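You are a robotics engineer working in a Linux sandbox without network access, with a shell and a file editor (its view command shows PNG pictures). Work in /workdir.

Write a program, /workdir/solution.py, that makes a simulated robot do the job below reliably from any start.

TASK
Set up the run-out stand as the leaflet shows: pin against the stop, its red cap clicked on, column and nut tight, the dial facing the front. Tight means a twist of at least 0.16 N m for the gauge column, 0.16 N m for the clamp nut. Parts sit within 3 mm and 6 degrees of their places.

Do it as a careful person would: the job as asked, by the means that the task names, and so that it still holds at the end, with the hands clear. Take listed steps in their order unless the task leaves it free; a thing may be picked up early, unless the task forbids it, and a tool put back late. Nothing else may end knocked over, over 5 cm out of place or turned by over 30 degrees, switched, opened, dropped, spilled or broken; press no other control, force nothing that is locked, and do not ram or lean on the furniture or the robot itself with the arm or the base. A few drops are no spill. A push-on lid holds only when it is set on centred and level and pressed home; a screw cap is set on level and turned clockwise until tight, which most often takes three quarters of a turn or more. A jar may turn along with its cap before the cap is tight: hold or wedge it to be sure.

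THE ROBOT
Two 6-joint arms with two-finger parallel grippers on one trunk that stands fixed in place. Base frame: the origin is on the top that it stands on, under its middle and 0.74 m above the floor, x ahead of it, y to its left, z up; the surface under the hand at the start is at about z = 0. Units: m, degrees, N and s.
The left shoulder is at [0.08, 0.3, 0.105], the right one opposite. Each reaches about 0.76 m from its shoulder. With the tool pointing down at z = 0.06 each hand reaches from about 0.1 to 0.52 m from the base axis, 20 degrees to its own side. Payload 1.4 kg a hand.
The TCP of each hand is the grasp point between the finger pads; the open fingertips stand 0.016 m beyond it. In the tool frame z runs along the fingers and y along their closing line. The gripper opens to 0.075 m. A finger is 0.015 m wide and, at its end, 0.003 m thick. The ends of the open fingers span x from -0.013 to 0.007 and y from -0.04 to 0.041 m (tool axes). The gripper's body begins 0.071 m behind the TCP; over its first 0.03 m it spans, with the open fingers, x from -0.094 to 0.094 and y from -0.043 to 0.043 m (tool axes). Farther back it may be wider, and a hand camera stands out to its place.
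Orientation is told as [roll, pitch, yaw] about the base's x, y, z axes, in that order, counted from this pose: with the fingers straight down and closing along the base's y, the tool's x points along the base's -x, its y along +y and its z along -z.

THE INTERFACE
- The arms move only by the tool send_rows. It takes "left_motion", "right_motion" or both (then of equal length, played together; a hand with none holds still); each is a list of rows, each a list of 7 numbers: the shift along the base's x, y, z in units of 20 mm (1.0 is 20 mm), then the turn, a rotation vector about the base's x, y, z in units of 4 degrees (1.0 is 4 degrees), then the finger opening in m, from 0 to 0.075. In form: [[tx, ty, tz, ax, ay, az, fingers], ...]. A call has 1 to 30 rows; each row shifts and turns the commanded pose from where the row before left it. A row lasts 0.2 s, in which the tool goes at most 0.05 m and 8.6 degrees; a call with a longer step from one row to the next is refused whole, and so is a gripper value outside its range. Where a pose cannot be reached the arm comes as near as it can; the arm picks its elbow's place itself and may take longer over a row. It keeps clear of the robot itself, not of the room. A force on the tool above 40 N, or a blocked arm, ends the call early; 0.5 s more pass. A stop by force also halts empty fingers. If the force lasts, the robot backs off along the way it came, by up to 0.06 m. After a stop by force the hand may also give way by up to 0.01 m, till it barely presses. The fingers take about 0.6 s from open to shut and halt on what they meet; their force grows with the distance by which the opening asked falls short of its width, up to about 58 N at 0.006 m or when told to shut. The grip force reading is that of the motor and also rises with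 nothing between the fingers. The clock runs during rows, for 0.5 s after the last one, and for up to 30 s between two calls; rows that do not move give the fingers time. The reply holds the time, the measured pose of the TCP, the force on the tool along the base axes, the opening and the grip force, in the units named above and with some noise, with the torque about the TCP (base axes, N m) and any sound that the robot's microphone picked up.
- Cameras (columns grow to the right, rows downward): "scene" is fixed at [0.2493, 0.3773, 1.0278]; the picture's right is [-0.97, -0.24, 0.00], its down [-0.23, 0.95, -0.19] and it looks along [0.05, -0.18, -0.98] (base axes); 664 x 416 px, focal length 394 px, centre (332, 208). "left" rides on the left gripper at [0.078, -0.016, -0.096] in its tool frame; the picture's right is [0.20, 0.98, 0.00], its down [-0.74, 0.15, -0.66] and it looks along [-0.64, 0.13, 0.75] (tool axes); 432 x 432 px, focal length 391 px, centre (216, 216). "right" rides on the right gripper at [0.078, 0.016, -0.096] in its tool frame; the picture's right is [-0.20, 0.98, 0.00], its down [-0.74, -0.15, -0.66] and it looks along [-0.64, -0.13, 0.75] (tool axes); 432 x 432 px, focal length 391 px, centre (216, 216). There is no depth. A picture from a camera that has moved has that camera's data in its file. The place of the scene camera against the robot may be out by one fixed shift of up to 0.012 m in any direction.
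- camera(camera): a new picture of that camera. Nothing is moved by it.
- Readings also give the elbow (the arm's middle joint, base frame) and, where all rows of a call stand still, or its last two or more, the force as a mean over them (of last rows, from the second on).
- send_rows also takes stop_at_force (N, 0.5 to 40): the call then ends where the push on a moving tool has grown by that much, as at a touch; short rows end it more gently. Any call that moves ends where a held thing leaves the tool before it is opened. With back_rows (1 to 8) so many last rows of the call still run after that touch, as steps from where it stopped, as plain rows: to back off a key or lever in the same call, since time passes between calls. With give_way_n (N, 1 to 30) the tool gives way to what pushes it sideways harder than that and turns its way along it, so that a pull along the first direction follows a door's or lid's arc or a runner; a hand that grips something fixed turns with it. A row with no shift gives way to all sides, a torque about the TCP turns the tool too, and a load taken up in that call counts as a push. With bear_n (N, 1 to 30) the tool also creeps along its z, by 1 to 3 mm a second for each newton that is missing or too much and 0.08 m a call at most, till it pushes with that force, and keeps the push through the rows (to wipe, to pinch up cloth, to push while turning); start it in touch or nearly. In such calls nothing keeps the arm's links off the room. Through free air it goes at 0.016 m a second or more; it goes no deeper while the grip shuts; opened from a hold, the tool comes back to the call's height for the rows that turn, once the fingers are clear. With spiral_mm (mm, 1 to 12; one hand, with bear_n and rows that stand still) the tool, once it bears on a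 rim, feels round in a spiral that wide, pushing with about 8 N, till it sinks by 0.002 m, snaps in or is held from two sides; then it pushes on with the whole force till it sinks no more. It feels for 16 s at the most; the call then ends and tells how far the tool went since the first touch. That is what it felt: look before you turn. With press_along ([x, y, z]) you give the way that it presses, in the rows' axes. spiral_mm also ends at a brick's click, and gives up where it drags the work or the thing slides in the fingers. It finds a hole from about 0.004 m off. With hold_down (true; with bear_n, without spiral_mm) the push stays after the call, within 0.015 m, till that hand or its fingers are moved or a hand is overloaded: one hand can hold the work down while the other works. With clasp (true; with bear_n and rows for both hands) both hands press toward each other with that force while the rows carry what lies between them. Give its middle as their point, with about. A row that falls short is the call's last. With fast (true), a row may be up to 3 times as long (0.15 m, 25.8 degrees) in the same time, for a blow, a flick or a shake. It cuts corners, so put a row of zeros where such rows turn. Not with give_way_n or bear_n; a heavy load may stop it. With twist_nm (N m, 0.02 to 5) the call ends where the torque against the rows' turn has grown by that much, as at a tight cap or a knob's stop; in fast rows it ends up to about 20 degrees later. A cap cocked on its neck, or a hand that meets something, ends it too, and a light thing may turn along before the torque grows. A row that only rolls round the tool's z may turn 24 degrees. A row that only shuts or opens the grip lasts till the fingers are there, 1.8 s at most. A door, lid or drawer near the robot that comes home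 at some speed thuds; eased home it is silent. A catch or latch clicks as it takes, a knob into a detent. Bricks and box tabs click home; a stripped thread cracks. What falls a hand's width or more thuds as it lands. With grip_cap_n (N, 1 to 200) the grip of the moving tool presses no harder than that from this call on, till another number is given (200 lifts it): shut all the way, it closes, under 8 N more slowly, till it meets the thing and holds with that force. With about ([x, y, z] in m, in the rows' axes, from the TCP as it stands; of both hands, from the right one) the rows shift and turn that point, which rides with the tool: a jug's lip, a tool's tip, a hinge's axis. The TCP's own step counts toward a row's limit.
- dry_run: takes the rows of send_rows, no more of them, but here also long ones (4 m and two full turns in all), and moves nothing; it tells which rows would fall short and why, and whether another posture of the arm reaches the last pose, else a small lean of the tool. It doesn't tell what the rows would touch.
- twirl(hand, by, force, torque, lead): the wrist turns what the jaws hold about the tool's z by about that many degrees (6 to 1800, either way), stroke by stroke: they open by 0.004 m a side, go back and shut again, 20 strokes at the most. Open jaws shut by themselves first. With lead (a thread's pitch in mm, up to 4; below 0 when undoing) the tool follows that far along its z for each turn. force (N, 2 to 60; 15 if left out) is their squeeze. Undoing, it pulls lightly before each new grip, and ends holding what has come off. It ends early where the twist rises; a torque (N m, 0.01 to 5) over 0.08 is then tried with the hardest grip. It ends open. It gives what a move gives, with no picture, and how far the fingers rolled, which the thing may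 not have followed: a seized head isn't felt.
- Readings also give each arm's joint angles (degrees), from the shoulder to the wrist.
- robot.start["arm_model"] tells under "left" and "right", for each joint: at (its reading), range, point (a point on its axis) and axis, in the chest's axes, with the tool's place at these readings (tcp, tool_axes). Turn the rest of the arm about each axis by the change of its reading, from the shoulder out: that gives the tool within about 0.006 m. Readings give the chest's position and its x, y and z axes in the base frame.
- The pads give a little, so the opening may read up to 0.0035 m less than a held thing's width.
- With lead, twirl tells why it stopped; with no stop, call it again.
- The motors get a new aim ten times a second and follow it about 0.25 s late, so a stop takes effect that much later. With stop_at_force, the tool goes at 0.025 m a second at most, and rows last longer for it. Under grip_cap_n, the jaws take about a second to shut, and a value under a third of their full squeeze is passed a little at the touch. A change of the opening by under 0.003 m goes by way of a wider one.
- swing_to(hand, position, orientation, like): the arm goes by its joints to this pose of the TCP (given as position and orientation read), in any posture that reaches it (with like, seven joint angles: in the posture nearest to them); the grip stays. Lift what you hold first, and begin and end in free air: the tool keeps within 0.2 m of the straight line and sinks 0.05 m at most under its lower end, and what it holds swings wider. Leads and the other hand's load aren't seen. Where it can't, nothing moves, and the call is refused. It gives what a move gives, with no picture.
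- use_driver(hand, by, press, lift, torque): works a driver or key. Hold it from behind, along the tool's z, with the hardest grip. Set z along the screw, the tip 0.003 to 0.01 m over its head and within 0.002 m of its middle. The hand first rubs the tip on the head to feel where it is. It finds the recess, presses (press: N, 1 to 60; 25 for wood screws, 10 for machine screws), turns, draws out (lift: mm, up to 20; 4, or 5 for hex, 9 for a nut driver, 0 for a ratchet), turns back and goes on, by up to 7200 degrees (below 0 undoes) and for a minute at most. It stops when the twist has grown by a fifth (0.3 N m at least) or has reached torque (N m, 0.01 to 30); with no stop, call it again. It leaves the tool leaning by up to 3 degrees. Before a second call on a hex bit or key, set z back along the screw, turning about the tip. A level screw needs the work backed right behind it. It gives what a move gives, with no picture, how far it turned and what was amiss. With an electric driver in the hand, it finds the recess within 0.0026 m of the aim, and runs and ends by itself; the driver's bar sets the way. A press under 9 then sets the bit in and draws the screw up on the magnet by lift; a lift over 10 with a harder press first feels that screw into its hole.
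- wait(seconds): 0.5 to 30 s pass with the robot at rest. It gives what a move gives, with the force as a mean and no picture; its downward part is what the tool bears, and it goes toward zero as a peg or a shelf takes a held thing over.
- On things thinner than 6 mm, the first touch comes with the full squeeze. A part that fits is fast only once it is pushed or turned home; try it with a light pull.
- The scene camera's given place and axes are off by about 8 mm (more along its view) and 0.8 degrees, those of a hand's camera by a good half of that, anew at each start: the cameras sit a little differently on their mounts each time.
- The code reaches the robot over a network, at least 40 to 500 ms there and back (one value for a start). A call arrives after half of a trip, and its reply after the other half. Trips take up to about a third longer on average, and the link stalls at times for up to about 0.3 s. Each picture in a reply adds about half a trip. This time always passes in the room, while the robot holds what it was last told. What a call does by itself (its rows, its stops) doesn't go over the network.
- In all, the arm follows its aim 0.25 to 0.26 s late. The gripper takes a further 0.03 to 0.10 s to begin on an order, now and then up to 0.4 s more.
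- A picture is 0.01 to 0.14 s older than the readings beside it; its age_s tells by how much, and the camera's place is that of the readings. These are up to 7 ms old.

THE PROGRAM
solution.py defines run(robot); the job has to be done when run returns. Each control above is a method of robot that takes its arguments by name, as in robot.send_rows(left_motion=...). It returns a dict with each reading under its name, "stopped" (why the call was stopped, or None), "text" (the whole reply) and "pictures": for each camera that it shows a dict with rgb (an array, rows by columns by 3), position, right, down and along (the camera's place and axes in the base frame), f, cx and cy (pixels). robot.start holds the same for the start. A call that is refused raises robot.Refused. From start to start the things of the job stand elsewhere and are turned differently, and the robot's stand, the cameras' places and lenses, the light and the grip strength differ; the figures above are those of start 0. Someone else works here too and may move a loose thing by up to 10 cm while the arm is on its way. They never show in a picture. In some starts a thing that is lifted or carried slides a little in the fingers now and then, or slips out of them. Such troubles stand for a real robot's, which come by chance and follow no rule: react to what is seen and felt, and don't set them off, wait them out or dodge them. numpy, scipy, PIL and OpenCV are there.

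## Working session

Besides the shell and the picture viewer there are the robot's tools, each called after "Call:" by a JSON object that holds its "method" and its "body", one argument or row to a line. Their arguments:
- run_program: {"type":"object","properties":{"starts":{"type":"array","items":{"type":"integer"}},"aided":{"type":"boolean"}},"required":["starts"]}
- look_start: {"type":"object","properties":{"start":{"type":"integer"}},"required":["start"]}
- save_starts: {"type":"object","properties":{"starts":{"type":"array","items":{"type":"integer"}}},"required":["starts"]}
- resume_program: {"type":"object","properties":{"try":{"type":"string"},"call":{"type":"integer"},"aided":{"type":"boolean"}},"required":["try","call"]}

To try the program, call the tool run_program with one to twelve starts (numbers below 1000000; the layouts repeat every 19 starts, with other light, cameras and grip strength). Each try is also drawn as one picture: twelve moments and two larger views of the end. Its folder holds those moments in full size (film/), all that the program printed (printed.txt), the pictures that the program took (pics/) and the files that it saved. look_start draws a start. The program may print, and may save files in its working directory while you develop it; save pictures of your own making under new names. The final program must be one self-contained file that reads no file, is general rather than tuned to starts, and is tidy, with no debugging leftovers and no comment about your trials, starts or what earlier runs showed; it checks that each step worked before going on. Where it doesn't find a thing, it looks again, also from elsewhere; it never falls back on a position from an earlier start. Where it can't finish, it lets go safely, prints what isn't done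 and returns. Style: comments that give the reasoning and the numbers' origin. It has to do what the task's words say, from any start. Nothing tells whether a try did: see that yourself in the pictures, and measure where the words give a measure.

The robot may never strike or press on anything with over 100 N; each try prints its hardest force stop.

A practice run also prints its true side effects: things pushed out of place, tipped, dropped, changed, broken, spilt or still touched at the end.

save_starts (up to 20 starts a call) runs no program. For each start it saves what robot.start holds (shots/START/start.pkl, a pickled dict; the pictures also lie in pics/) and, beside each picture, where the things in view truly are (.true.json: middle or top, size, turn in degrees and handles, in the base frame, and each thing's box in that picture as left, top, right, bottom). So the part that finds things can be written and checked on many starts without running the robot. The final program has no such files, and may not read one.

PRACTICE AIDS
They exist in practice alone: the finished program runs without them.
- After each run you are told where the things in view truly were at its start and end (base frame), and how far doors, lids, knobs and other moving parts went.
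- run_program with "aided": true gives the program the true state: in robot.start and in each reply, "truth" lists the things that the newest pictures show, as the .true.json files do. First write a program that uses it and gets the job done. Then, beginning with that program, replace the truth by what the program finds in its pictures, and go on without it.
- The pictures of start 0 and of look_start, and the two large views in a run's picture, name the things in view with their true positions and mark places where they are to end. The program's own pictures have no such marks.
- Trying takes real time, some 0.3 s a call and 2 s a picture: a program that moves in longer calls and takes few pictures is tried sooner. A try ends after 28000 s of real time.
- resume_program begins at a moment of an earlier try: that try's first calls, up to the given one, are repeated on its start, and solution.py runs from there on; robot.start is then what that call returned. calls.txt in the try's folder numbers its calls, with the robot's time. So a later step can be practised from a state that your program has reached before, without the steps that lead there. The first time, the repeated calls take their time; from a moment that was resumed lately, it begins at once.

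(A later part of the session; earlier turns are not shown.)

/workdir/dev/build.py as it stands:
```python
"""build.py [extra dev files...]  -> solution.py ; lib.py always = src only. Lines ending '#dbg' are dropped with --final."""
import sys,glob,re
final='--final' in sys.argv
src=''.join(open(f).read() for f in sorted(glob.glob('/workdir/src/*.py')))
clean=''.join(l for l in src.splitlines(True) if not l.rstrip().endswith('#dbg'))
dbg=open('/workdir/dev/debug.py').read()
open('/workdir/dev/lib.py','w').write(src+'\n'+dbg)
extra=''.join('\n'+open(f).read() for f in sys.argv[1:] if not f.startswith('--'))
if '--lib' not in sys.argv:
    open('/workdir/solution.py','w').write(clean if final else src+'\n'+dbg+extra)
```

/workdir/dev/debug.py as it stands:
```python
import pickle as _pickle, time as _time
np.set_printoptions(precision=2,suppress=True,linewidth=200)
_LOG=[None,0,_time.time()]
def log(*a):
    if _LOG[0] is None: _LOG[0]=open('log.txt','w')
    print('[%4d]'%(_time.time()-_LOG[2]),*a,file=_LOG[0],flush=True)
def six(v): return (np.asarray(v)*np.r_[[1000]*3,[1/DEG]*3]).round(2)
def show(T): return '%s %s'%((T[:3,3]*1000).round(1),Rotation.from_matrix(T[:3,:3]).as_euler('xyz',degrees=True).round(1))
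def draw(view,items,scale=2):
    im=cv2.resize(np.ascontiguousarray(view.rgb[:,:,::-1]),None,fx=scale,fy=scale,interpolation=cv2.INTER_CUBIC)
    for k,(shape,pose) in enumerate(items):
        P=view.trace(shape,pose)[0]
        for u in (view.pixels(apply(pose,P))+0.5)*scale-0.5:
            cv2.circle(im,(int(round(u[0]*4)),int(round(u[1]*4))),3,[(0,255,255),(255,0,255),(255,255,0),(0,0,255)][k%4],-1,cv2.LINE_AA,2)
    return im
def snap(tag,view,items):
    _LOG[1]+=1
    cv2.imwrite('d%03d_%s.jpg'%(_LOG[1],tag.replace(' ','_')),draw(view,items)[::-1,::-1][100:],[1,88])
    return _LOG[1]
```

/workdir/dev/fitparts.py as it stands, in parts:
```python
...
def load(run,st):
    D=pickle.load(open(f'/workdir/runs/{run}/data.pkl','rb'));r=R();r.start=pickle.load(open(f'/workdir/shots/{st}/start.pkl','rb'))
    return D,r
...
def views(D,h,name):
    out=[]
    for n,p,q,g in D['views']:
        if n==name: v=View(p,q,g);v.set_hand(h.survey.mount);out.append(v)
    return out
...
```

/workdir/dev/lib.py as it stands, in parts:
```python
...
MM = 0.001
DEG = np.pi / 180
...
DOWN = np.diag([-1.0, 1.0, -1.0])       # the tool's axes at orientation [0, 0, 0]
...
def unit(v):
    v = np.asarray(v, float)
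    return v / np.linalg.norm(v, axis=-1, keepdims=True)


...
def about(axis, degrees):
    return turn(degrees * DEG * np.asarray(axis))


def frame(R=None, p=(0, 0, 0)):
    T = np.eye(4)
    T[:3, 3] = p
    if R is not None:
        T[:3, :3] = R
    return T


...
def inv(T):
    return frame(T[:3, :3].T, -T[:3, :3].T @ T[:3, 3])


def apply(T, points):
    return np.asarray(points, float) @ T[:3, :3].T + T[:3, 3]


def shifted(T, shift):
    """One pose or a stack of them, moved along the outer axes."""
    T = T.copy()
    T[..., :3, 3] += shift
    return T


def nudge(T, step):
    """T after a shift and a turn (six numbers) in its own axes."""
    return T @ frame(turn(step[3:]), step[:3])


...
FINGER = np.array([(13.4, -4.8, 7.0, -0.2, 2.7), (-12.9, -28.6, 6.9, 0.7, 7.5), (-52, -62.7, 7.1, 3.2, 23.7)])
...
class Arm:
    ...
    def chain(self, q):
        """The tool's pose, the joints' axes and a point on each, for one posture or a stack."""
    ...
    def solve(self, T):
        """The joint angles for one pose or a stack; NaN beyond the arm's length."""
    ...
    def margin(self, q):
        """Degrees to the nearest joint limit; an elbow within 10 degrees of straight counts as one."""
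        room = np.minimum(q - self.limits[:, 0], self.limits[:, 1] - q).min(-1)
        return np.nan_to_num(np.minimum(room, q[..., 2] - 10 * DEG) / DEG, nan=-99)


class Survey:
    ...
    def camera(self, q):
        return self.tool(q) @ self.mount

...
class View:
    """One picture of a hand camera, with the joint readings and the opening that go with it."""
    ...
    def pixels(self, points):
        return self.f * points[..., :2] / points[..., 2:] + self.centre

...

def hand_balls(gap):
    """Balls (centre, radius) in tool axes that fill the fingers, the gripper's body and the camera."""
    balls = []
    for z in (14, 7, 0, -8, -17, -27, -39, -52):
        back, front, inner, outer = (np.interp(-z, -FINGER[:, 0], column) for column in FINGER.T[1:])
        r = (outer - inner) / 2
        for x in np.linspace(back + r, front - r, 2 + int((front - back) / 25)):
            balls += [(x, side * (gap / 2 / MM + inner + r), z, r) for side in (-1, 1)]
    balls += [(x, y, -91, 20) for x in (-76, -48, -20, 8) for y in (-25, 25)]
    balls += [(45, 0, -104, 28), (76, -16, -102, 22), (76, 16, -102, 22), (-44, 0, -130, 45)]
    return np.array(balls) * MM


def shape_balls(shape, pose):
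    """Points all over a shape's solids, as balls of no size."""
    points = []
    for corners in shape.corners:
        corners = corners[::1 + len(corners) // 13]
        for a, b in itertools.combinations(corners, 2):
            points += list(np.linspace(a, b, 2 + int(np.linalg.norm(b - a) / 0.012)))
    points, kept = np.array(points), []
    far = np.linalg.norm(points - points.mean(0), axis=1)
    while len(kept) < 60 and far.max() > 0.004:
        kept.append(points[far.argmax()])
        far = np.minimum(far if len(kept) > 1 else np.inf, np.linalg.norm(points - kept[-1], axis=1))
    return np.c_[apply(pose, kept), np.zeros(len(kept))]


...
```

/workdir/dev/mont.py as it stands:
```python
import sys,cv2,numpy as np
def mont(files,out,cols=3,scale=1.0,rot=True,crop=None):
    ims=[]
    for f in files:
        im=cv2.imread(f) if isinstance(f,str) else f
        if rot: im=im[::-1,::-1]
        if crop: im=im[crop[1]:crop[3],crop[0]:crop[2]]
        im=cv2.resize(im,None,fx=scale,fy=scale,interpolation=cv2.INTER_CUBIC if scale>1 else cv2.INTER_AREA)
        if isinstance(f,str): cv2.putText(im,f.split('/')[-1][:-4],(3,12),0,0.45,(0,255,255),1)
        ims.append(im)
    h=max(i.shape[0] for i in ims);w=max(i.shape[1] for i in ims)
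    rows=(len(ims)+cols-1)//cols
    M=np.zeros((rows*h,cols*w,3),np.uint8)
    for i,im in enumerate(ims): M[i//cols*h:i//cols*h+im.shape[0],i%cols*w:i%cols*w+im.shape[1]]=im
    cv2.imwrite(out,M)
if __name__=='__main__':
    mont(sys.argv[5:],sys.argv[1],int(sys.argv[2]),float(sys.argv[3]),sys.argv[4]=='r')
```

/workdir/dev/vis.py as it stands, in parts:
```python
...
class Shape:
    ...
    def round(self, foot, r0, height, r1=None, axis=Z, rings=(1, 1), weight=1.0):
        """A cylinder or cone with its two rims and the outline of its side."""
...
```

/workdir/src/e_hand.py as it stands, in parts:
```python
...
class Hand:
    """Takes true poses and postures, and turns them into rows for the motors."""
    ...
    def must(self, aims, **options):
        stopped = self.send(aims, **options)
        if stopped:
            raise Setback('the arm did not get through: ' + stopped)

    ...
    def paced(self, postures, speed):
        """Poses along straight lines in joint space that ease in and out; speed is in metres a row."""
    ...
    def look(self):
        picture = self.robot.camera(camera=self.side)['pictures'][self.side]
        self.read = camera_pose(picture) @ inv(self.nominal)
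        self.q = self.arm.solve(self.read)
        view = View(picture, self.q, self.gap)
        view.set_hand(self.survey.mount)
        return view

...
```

View /workdir/tmp/a.png

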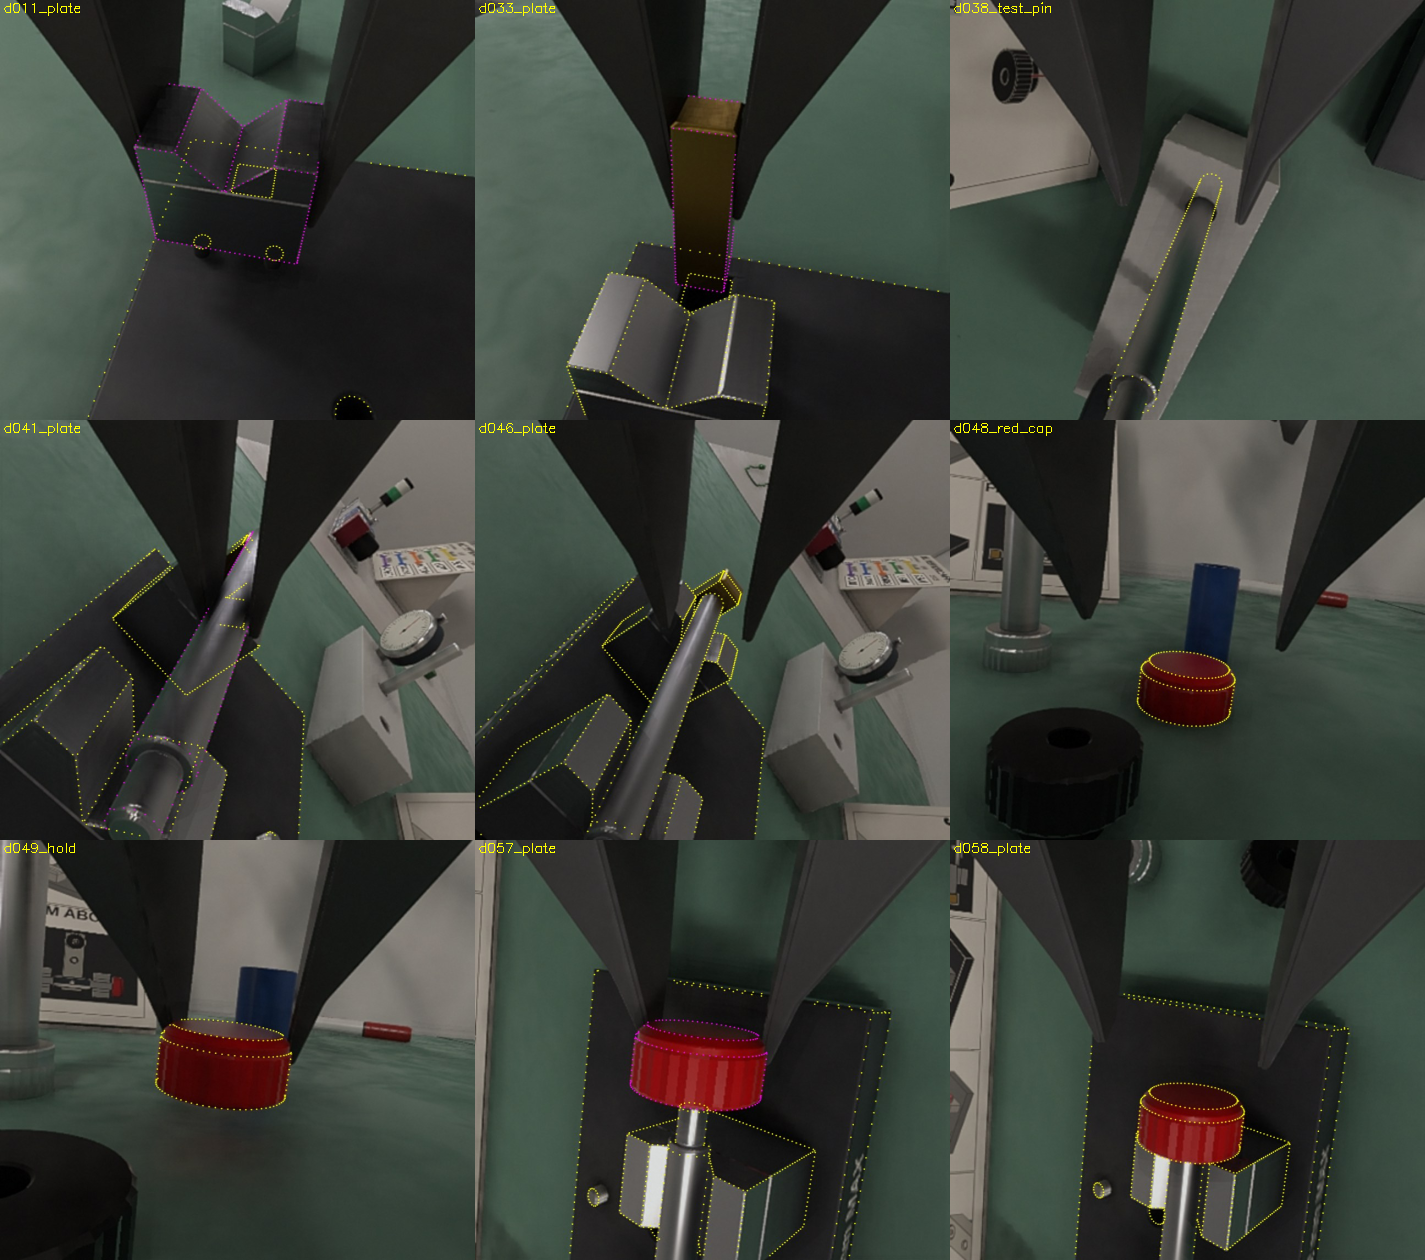

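View /workdir/runs/013_start4/film.png

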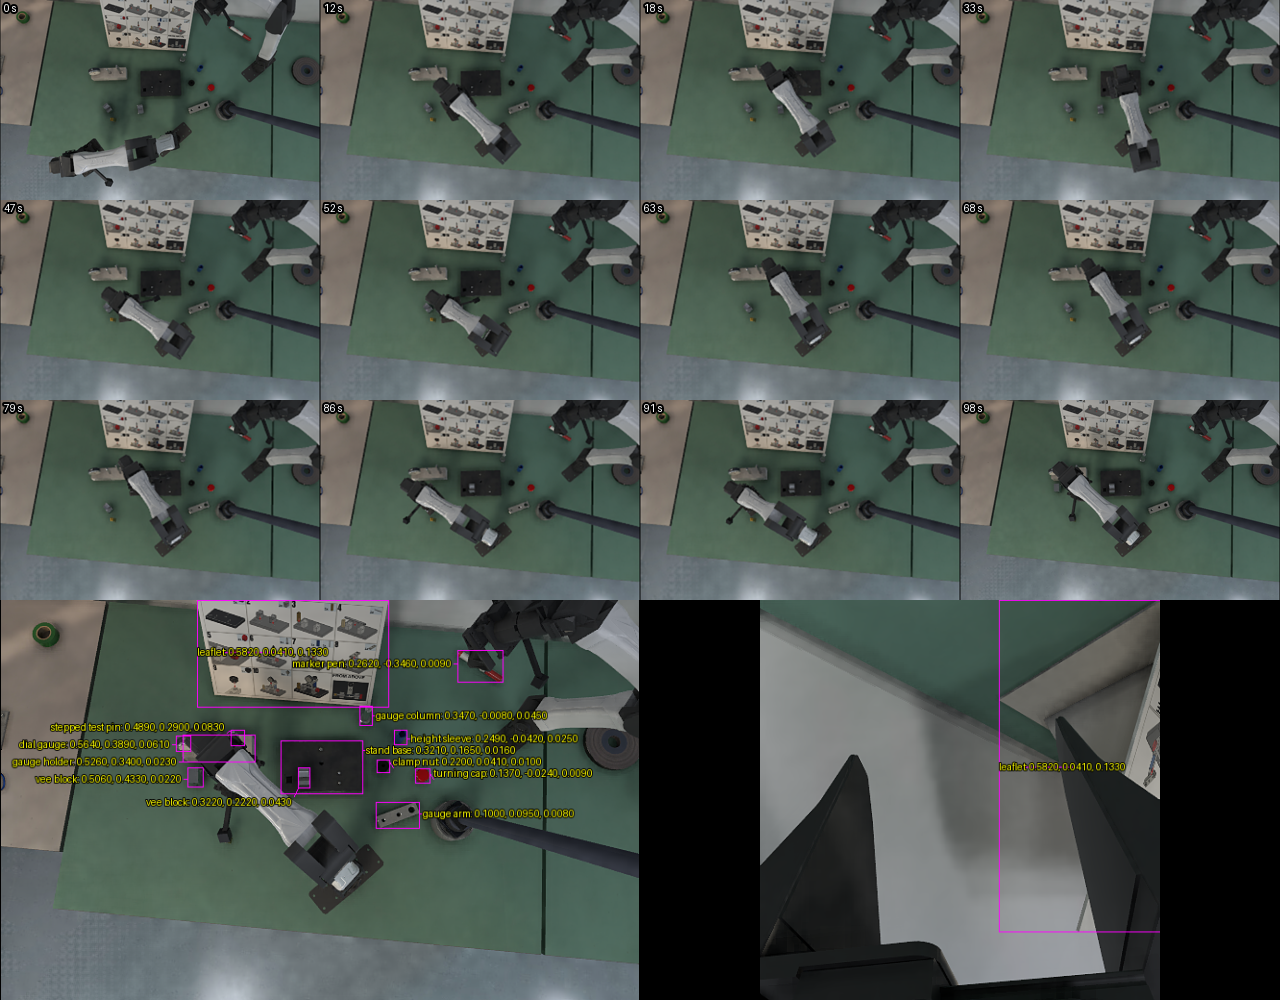

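```bash
cd /workdir && python3 - <<'E'
import re
s=open('src/e_hand.py').read()
old=[l for l in s.splitlines(True) if 'KEYS' in l][0]
s=s.replace(old,"            tap(self, aims[-1], len(rows), options)  #dbg\n")
open('src/e_hand.py','w').write(s)
open('dev/debug.py','a').write('''_TAP=[]
def tap(h,aim,n,options):
    extra={k:v for k,v in h.reply.items() if k not in h.robot.start and 'mean force' not in k and 'joints allow' not in k}
    if extra: log('   KEYS',str(extra)[:400])
    _TAP.append(dict(side=h.side,t=h.reply['time'],aim=h.arm.solve(aim),q=h.q,n=n,opt=options,stopped=h.reply['stopped'],force=h.force,moment=h.reply[h.side+'_moment'],joints=h.reply[h.side+'_joint angles']))
    if len(_TAP)%10==0: _pickle.dump(_TAP,open('tap.pkl','wb'))
''')
E
cat > dev/x4.py <<'E'
def run(robot):
    L,Rr=[Hand(robot,s) for s in('left','right')]
    for k in (L,Rr):
        k.must(k.paced([k.q,np.clip(k.arm.solve(shifted(k.read,0.05*Z)),k.arm.limits[:,0]+.05,k.arm.limits[:,1]-.05),np.r_[k.q[0],np.radians([-25,95,85,0,0])]],0.03))
    rng=np.random.default_rng(0);q=rng.uniform(L.arm.limits[:,0]+.1,L.arm.limits[:,1]-.1,(300000,6));q[:,0]=rng.uniform(-1.4,0,len(q))
    T=L.arm.chain(q)[0];C=T@L.nominal;tgt=np.array([0.27,-0.3,0.24]);d=tgt-C[:,:3,3]
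    cost=np.linalg.norm(C[:,:3,3]-[0.27,0.1,0.27],axis=1)*10+np.arccos((unit(d)*(C[:,:3,:3]@unit([0,-.15,1]))).sum(1))*3+(T[:,2,3]<0.19)*9
    q=q[cost.argmin()];log(q/DEG,cost.min())
    L.must(L.paced([L.q,q],0.03));out=[]
    for yaw in (0,90,-90,45):
        T=frame(about(Z,yaw)@DOWN,[0.27,-0.3,0.12])
        Rr.must(Rr.paced([Rr.q,Rr.arm.solve(T)],0.03))
        v=L.look();out.append(dict(pic={k:v.picture[k] for k in v.picture},qL=L.q,qR=Rr.q,gap=Rr.gap))
    _pickle.dump(out,open('views.pkl','wb'))
    # friction: joint steps back and forth
    h=Rr;base=h.arm.solve(frame(DOWN,[0.38,-0.42,0.09]));h.must(h.paced([h.q,base],0.03))
    for sc in (1,-1,1):
      for i in range(8):
        base=base+sc*np.radians([0.25,0.25,-0.25,0.4,0.4,0.4])
        h.must([h.arm.chain(base)[0]])
    for i in range(14):
        base=h.arm.solve(frame(about(Z,rng.uniform(-90,60))@about(Y,rng.uniform(-20,20))@DOWN,[rng.uniform(0.28,0.42),rng.uniform(-0.5,-0.4),rng.uniform(0.06,0.1)]))
        if h.arm.margin(base)<3: continue
        h.must(h.paced([h.q,base],0.03));h.must([h.aim]*3)
        for k in range(2):
            base=base+np.radians(rng.normal(0,0.6,6));h.must([h.arm.chain(base)[0]])
    _pickle.dump(_TAP,open('tap.pkl','wb'))
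E
python3 dev/build.py dev/x4.py
```

```text
(no output)
```

Call:
{"method": "run_program", "body": {
  "starts": [4,1],
  "aided": true
}}

```text
start 4: the program crashed; ended at 38 s after 13 calls; force stops 0; side effects: none; picture: runs/014_start4/film.png
truly, at the start (base frame, m): stand base middle [0.321, 0.165, 0.016], turned -128.0 degrees; vee block middle [0.281, 0.332, 0.02], turned -121.0 degrees; vee block middle [0.391, 0.454, 0.02], turned -89.0 degrees; end stop middle [0.327, 0.469, 0.031], turned -139.0 degrees; stepped test pin middle [0.489, 0.29, 0.083], turned -128.0 degrees; guide rod middle [0.522, 0.333, 0.065], turned -128.0 degrees; height sleeve middle [0.249, -0.042, 0.025], turned -105.0 degrees; gauge arm middle [0.1, 0.095, 0.008], turned 161.0 degrees; dial gauge middle [0.564, 0.389, 0.061], turned -116.0 degrees; turning cap middle [0.137, -0.024, 0.009], turned -145.0 degrees; gauge column middle [0.347, -0.008, 0.045], turned -114.0 degrees; clamp nut middle [0.22, 0.041, 0.01], turned -124.0 degrees; marker pen middle [0.262, -0.346, 0.009], turned -165.0 degrees; leaflet middle [0.583, 0.031, 0.133], turned -133.0 degrees; gauge holder middle [0.526, 0.34, 0.023], turned -128.0 degrees
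truly, at the end (base frame, m): stand base middle [0.321, 0.165, 0.016], turned -128.0 degrees; vee block middle [0.281, 0.332, 0.02], turned -121.0 degrees; vee block middle [0.391, 0.454, 0.02], turned -89.0 degrees; end stop middle [0.327, 0.469, 0.031], turned -139.0 degrees; stepped test pin middle [0.489, 0.29, 0.083], turned -128.0 degrees; guide rod middle [0.522, 0.333, 0.065], turned -128.0 degrees; height sleeve middle [0.249, -0.042, 0.025], turned -105.0 degrees; gauge arm middle [0.1, 0.095, 0.008], turned 161.0 degrees; dial gauge middle [0.564, 0.389, 0.061], turned -116.0 degrees; turning cap middle [0.137, -0.024, 0.009], turned -145.0 degrees; gauge column middle [0.347, -0.008, 0.045], turned -114.0 degrees; clamp nut middle [0.22, 0.041, 0.01], turned -124.0 degrees; marker pen middle [0.262, -0.346, 0.009], turned -165.0 degrees; leaflet middle [0.582, 0.041, 0.133], turned -134.0 degrees
Traceback (most recent call last):
  File "solution.py", line 1331, in run
    h=Rr;base=h.arm.solve(frame(DOWN,[0.38,-0.42,0.09]));h.must(h.paced([h.q,base],0.03))
                                                         ~~~~~~^^^^^^^^^^^^^^^^^^^^^^^^^^
  File "solution.py", line 766, in must
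    raise Setback('the arm did not get through: ' + stopped)
<run_path>.Setback: the arm did not get through: stopped in row 8 (right hand): the arm was blocked (forearm on something outside); the commanded pose is now the measured one

start 1: the program crashed; ended at 37 s after 13 calls; force stops 1, the hardest at 40 N; side effects: none; picture: runs/014_start1/film.png
truly, at the start (base frame, m): stand base middle [0.304, 0.226, 0.016], turned -132.0 degrees; vee block middle [0.438, 0.302, 0.02], turned -143.0 degrees; vee block middle [0.29, 0.451, 0.02], turned -84.0 degrees; end stop middle [0.417, 0.392, 0.031], turned -128.0 degrees; stepped test pin middle [0.523, 0.309, 0.083], turned -135.0 degrees; guide rod middle [0.561, 0.347, 0.065], turned -135.0 degrees; height sleeve middle [0.241, -0.025, 0.025], turned -153.0 degrees; gauge arm middle [0.031, 0.122, 0.008], turned 100.0 degrees; dial gauge middle [0.611, 0.396, 0.061], turned -123.0 degrees; turning cap middle [0.116, 0.044, 0.009], turned -108.0 degrees; gauge column middle [0.311, 0.04, 0.045], turned -113.0 degrees; clamp nut middle [0.164, 0.109, 0.01], turned -122.0 degrees; marker pen middle [0.262, -0.346, 0.009], turned -165.0 degrees; leaflet middle [0.509, -0.039, 0.133], turned -130.0 degrees
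truly, at the end (base frame, m): stand base middle [0.304, 0.226, 0.016], turned -132.0 degrees; vee block middle [0.438, 0.302, 0.02], turned -143.0 degrees; vee block middle [0.29, 0.451, 0.02], turned -84.0 degrees; end stop middle [0.417, 0.392, 0.031], turned -128.0 degrees; stepped test pin middle [0.523, 0.309, 0.083], turned -135.0 degrees; guide rod middle [0.561, 0.347, 0.065], turned -135.0 degrees; height sleeve middle [0.241, -0.025, 0.025], turned -153.0 degrees; gauge arm middle [0.031, 0.122, 0.008], turned 100.0 degrees; dial gauge middle [0.611, 0.396, 0.061], turned -123.0 degrees; turning cap middle [0.116, 0.044, 0.009], turned -108.0 degrees; gauge column middle [0.311, 0.04, 0.045], turned -113.0 degrees; marker pen middle [0.262, -0.346, 0.009], turned -165.0 degrees; leaflet middle [0.509, -0.039, 0.133], turned -130.0 degrees
Traceback (most recent call last):
  File "solution.py", line 1331, in run
    h=Rr;base=h.arm.solve(frame(DOWN,[0.38,-0.42,0.09]));h.must(h.paced([h.q,base],0.03))
                                                         ~~~~~~^^^^^^^^^^^^^^^^^^^^^^^^^^
  File "solution.py", line 766, in must
    raise Setback('the arm did not get through: ' + stopped)
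<run_path>.Setback: the arm did not get through: stopped in row 7 (right hand): the force on the tool passed its limit at 40 N (the readings are from after the stop); the commanded pose is now the measured one
```

View /workdir/runs/014_start4/film.png

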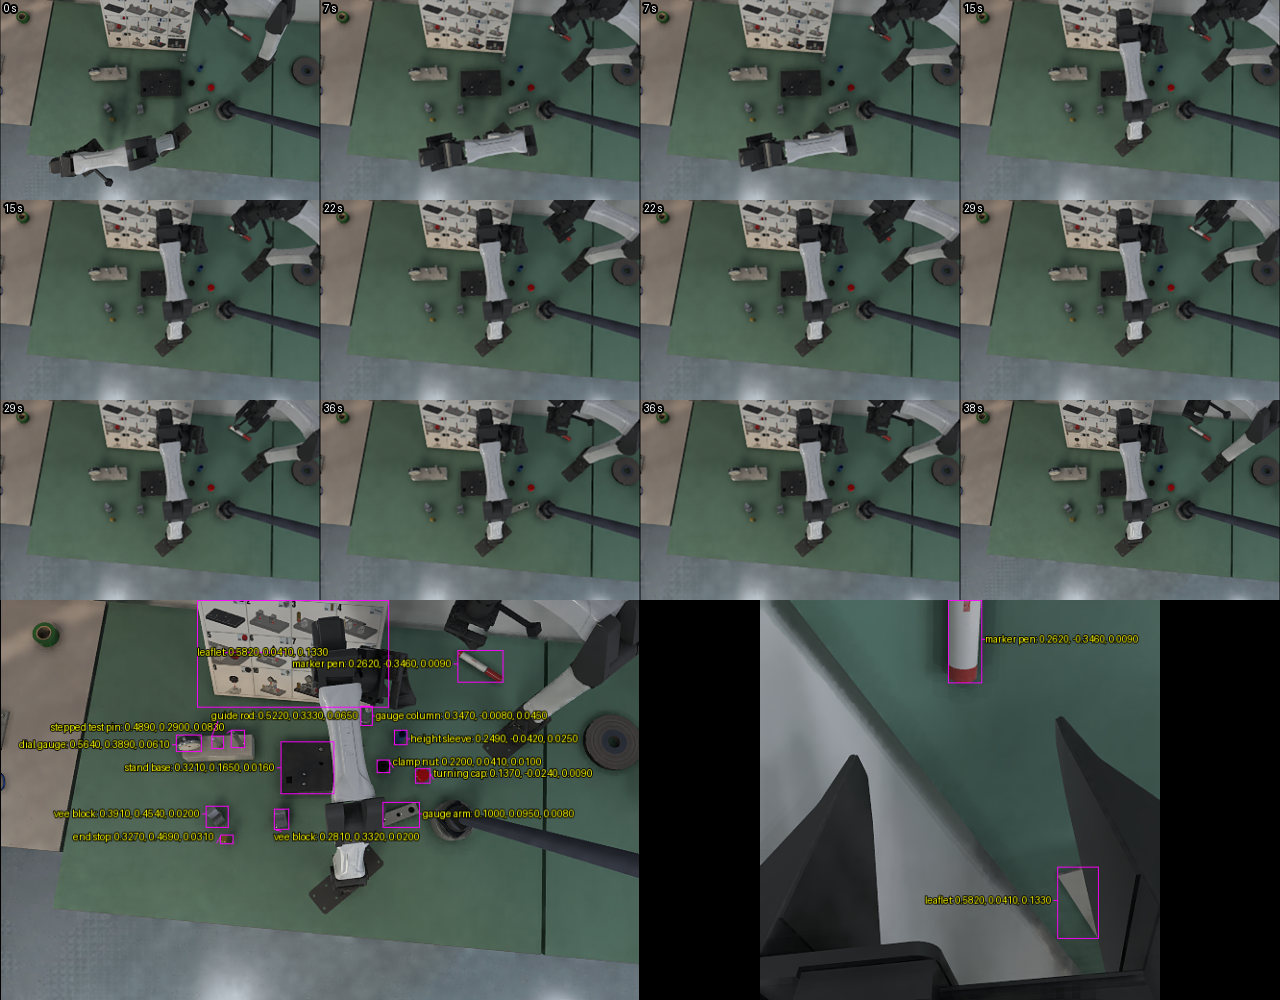

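```bash
cd /workdir && cat runs/014_start4/log.txt | cut -c1-200; cat > dev/t13.py <<'E'
from lib import *
import pickle,sys
from mont import mont
class R: pass
r=R();r.start=pickle.load(open('/workdir/shots/4/start.pkl','rb'));L,Rr=[Hand(r,s) for s in('left','right')]
ims=[]
for o in pickle.load(open('/workdir/runs/014_start4/views.pkl','rb')):
    v=View(o['pic'],o['qL'],0.075);ims.append(np.ascontiguousarray(v.rgb[::-1,::-1,::-1]))
mont(ims,'/workdir/tmp/a.png',2,1.6,False)
E
cd dev && python3 t13.py
```

```text
[   4] [-33.42  18.44  52.24  89.47  59.91  20.12] 0.4511720949360675
[  19]    KEYS {'the right forearm leant on something, up to 49 N': '', 'stops so far': 1, 'stopped in row 8 (right hand)': 'the arm was blocked (forearm on something outside); the commanded pose is n
[  19]    STOP stopped in row 8 (right hand): the arm was blocked (forearm on something outside); the commanded pose is now the measured one []
```

View /workdir/tmp/a.png

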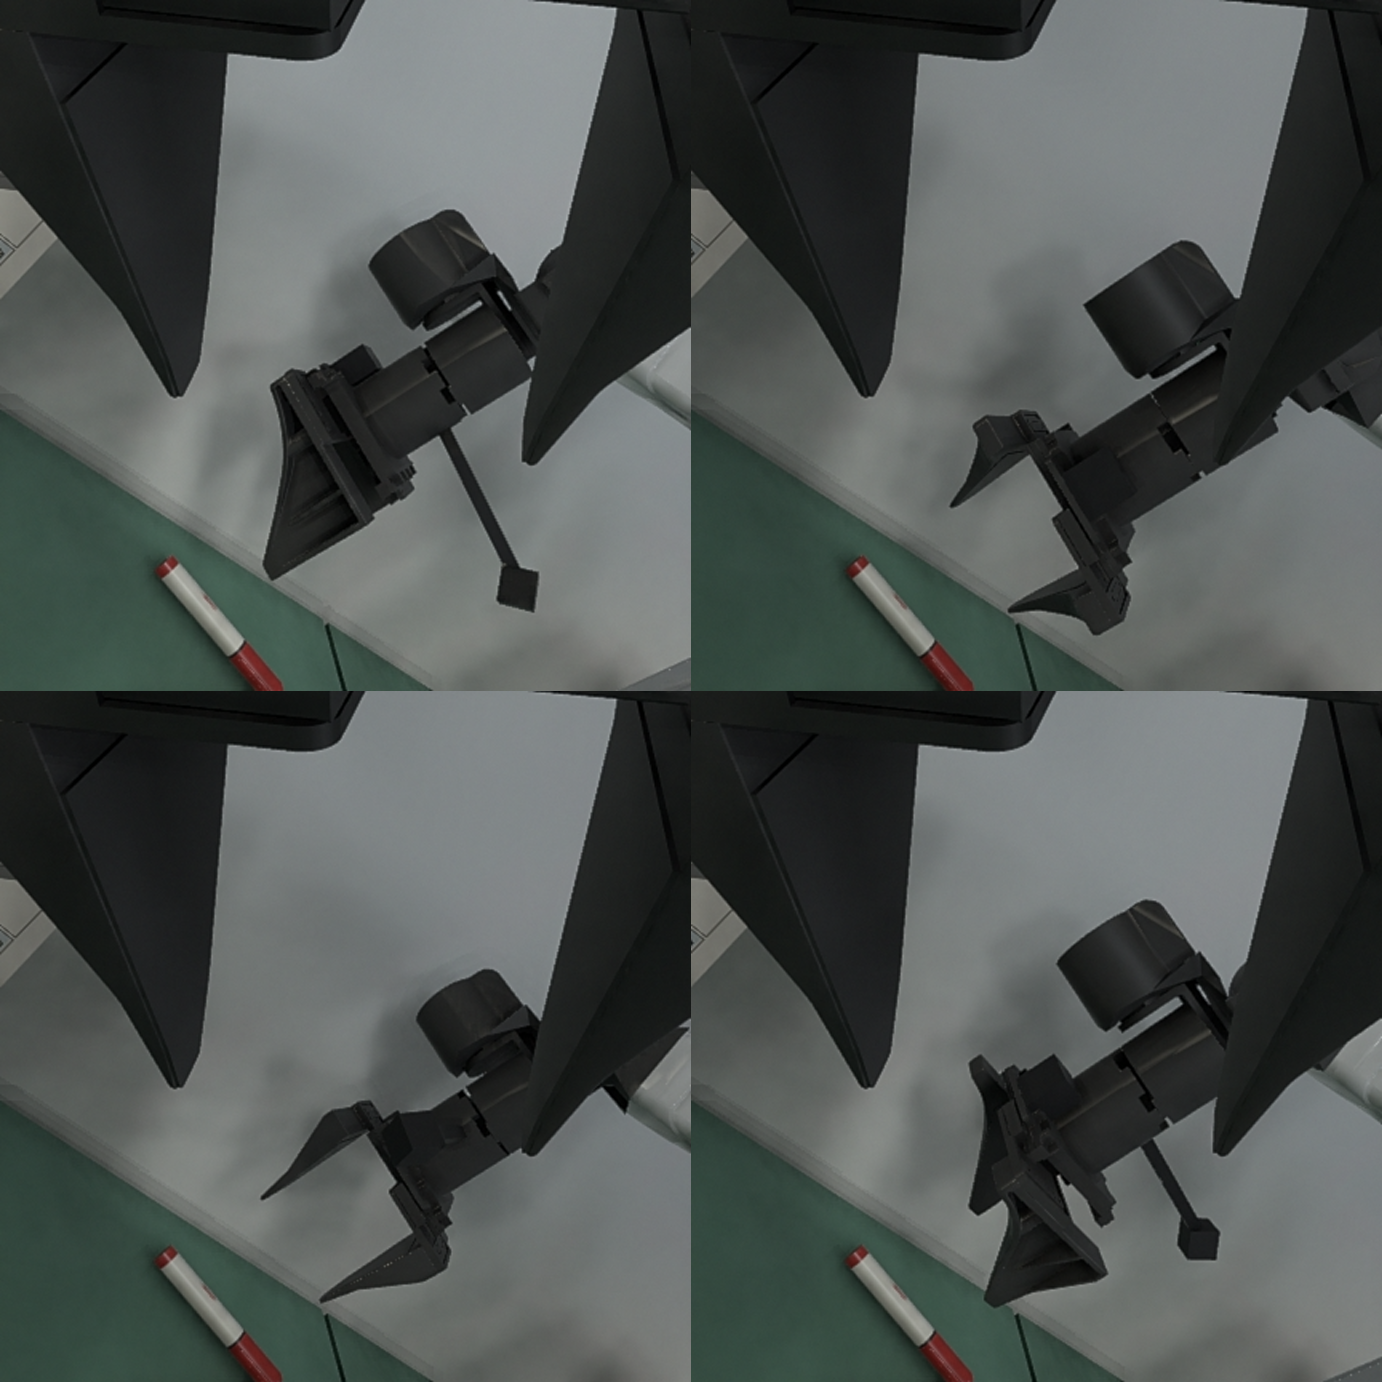

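```bash
cd /workdir && cat > dev/t13.py <<'E'
from lib import *
import pickle,sys
from mont import mont
from scipy.optimize import minimize
class R: pass
r=R();r.start=pickle.load(open('/workdir/shots/4/start.pkl','rb'));L,Rr=[Hand(r,s) for s in('left','right')]
print(Rr.arm.wrist*1000,Rr.arm.links)
O=pickle.load(open('/workdir/runs/014_start4/views.pkl','rb'))
# hand-picked pixels in the turned montage: finger tips (y-,y+ unknown order) and camera cube centre
px=[dict(tips=[(270,577),(270,577)],cam=(518,588)),dict(tips=[(952-691,505),(1010-691,610)]),dict(tips=[(262,1198-691),(322,1301-691)]),dict(tips=[(975-691,1213-691),(990-691,1302-691)],cam=(1198-691,1240-691))]
from scipy.optimize import least_squares
def proj(v,T,P): return (431.5-v.pixels(apply(T,P)))*1.6
V=[View(o['pic'],o['qL'],0.075) for o in O]
def poses(x):
    return [nudge(inv(L.survey.camera(o['qL'])@nudge(np.eye(4),x[:6]))@Rr.arm.chain(o['qR']+np.r_[0,x[6:11]])[0],np.zeros(6)) for o in O]
def res(x):
    out=[]
    for v,T,p in zip(V,poses(x),px):
        a=proj(v,T,np.array([[1,-39,14],[1,39,14]])*MM);t=np.array(p['tips'])
        if np.allclose(t[0],t[1]): out+=list(a[a[:,1].argmax()]-t[0])
        else: out+=list(min(a-t,a[::-1]-t,key=lambda d:(d**2).sum()).ravel())
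        if 'cam' in p: out+=list(proj(v,T,np.array([[78+9,16+2,-96-10.]])*MM)[0]-p['cam'])
    return np.r_[out,x[:3]/0.01,x[3:6]/0.05,x[6:]/0.04]
x=least_squares(res,np.zeros(11)).x;print(res(x).round(1))
ims=[]
for v,T,o in zip(V,poses(x),O):
    im=cv2.resize(np.ascontiguousarray(v.rgb[::-1,::-1,::-1]),None,fx=3.2,fy=3.2,interpolation=cv2.INTER_CUBIC);im=(255*(im/255.)**0.6).astype(np.uint8)
    B=hand_balls(0.075);q=o['qR']+np.r_[0,x[6:11]]
    tool,ax,j=Rr.arm.chain(q);W=link_balls(ax[None],j[None]);B=np.r_[B,np.c_[apply(inv(tool),W[0][0]),W[1]]]
    for b in B:
        c=proj(v,T,b[None,:3])[0]*2;z=apply(T,b[:3])[2];cv2.circle(im,tuple(c.round().astype(int).tolist()),int(b[3]*v.f/z*3.2),(0,255,255),1,cv2.LINE_AA)
    ims.append(im[380:1330,450:1300])
mont(ims,'/workdir/tmp/a.png',2,0.85,False)
E
python3 - <<'E'
s=open('/workdir/src/e_hand.py').read()
a=s.index('def hand_balls');b=s.index('def shape_balls')
s=s[:a]+'''def hand_balls(gap):
    """Balls (centre, radius) in tool axes that fill the fingers, the gripper's body and the camera."""
    balls, half = [], gap / 2 / MM
    for z in (14, 7, 0, -8, -17, -27, -39, -52):
        back, front, inner, outer = (np.interp(-z, -FINGER[:, 0], column) for column in FINGER.T[1:])
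        r = (outer - inner) / 2
        for x in np.linspace(back + r, front - r, 2 + int((front - back) / 25)):
            balls += [(x, side * (half + inner + r), z, r) for side in (-1, 1)]
    balls += [(x, side * (half + 16), -66, 14) for x in (-80, -58, -32, -6) for side in (-1, 1)]    # the fingers' roots
    balls += [(x, y, -80, 15) for x in (-81, -44, -7) for y in (-29, 0, 29)]                        # their rails
    balls += [(-44, 0, -108, 36), (-44, 0, -150, 36), (-82, 0, -102, 18)]                           # the motors
    balls += [(x, 0, -106, 14) for x in (5, 28, 52)] + [(86, y, -105, 21) for y in (-17, 17)]       # the camera's stalk, itself
    return np.array(balls) * MM


def link_balls(axes, joints):
    """Centres and radii of balls along the forearm and round the wrist's motors, for a stack of postures."""
    centres = [(1 - s) * joints[:, 2] + s * joints[:, 3] for s in (0.3, 0.5, 0.75, 1)]
    return np.stack(centres + [joints[:, 4], joints[:, 4] - 0.062 * axes[:, 4]], 1), np.array([0.045] * 4 + [0.04, 0.044])


'''+s[b:]
open('/workdir/src/e_hand.py','w').write(s)
E
python3 dev/build.py --lib; cd dev; python3 t13.py
```

```text
[ -44.     -0.   -166.25] [0.26 0.25 0.07]
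[-1.6 -4.4 -0.1  1.3 -0.8  1.8  1.6 -0.  -0.5  1.3  1.   0.6 -0.7 -1.3  1.5  1.2 -0.5 -0.5  0.4  0.8  0.1  0.2  1.1 -0.7 -0.4  0.1 -1.3 -0.1 -0.4]
```

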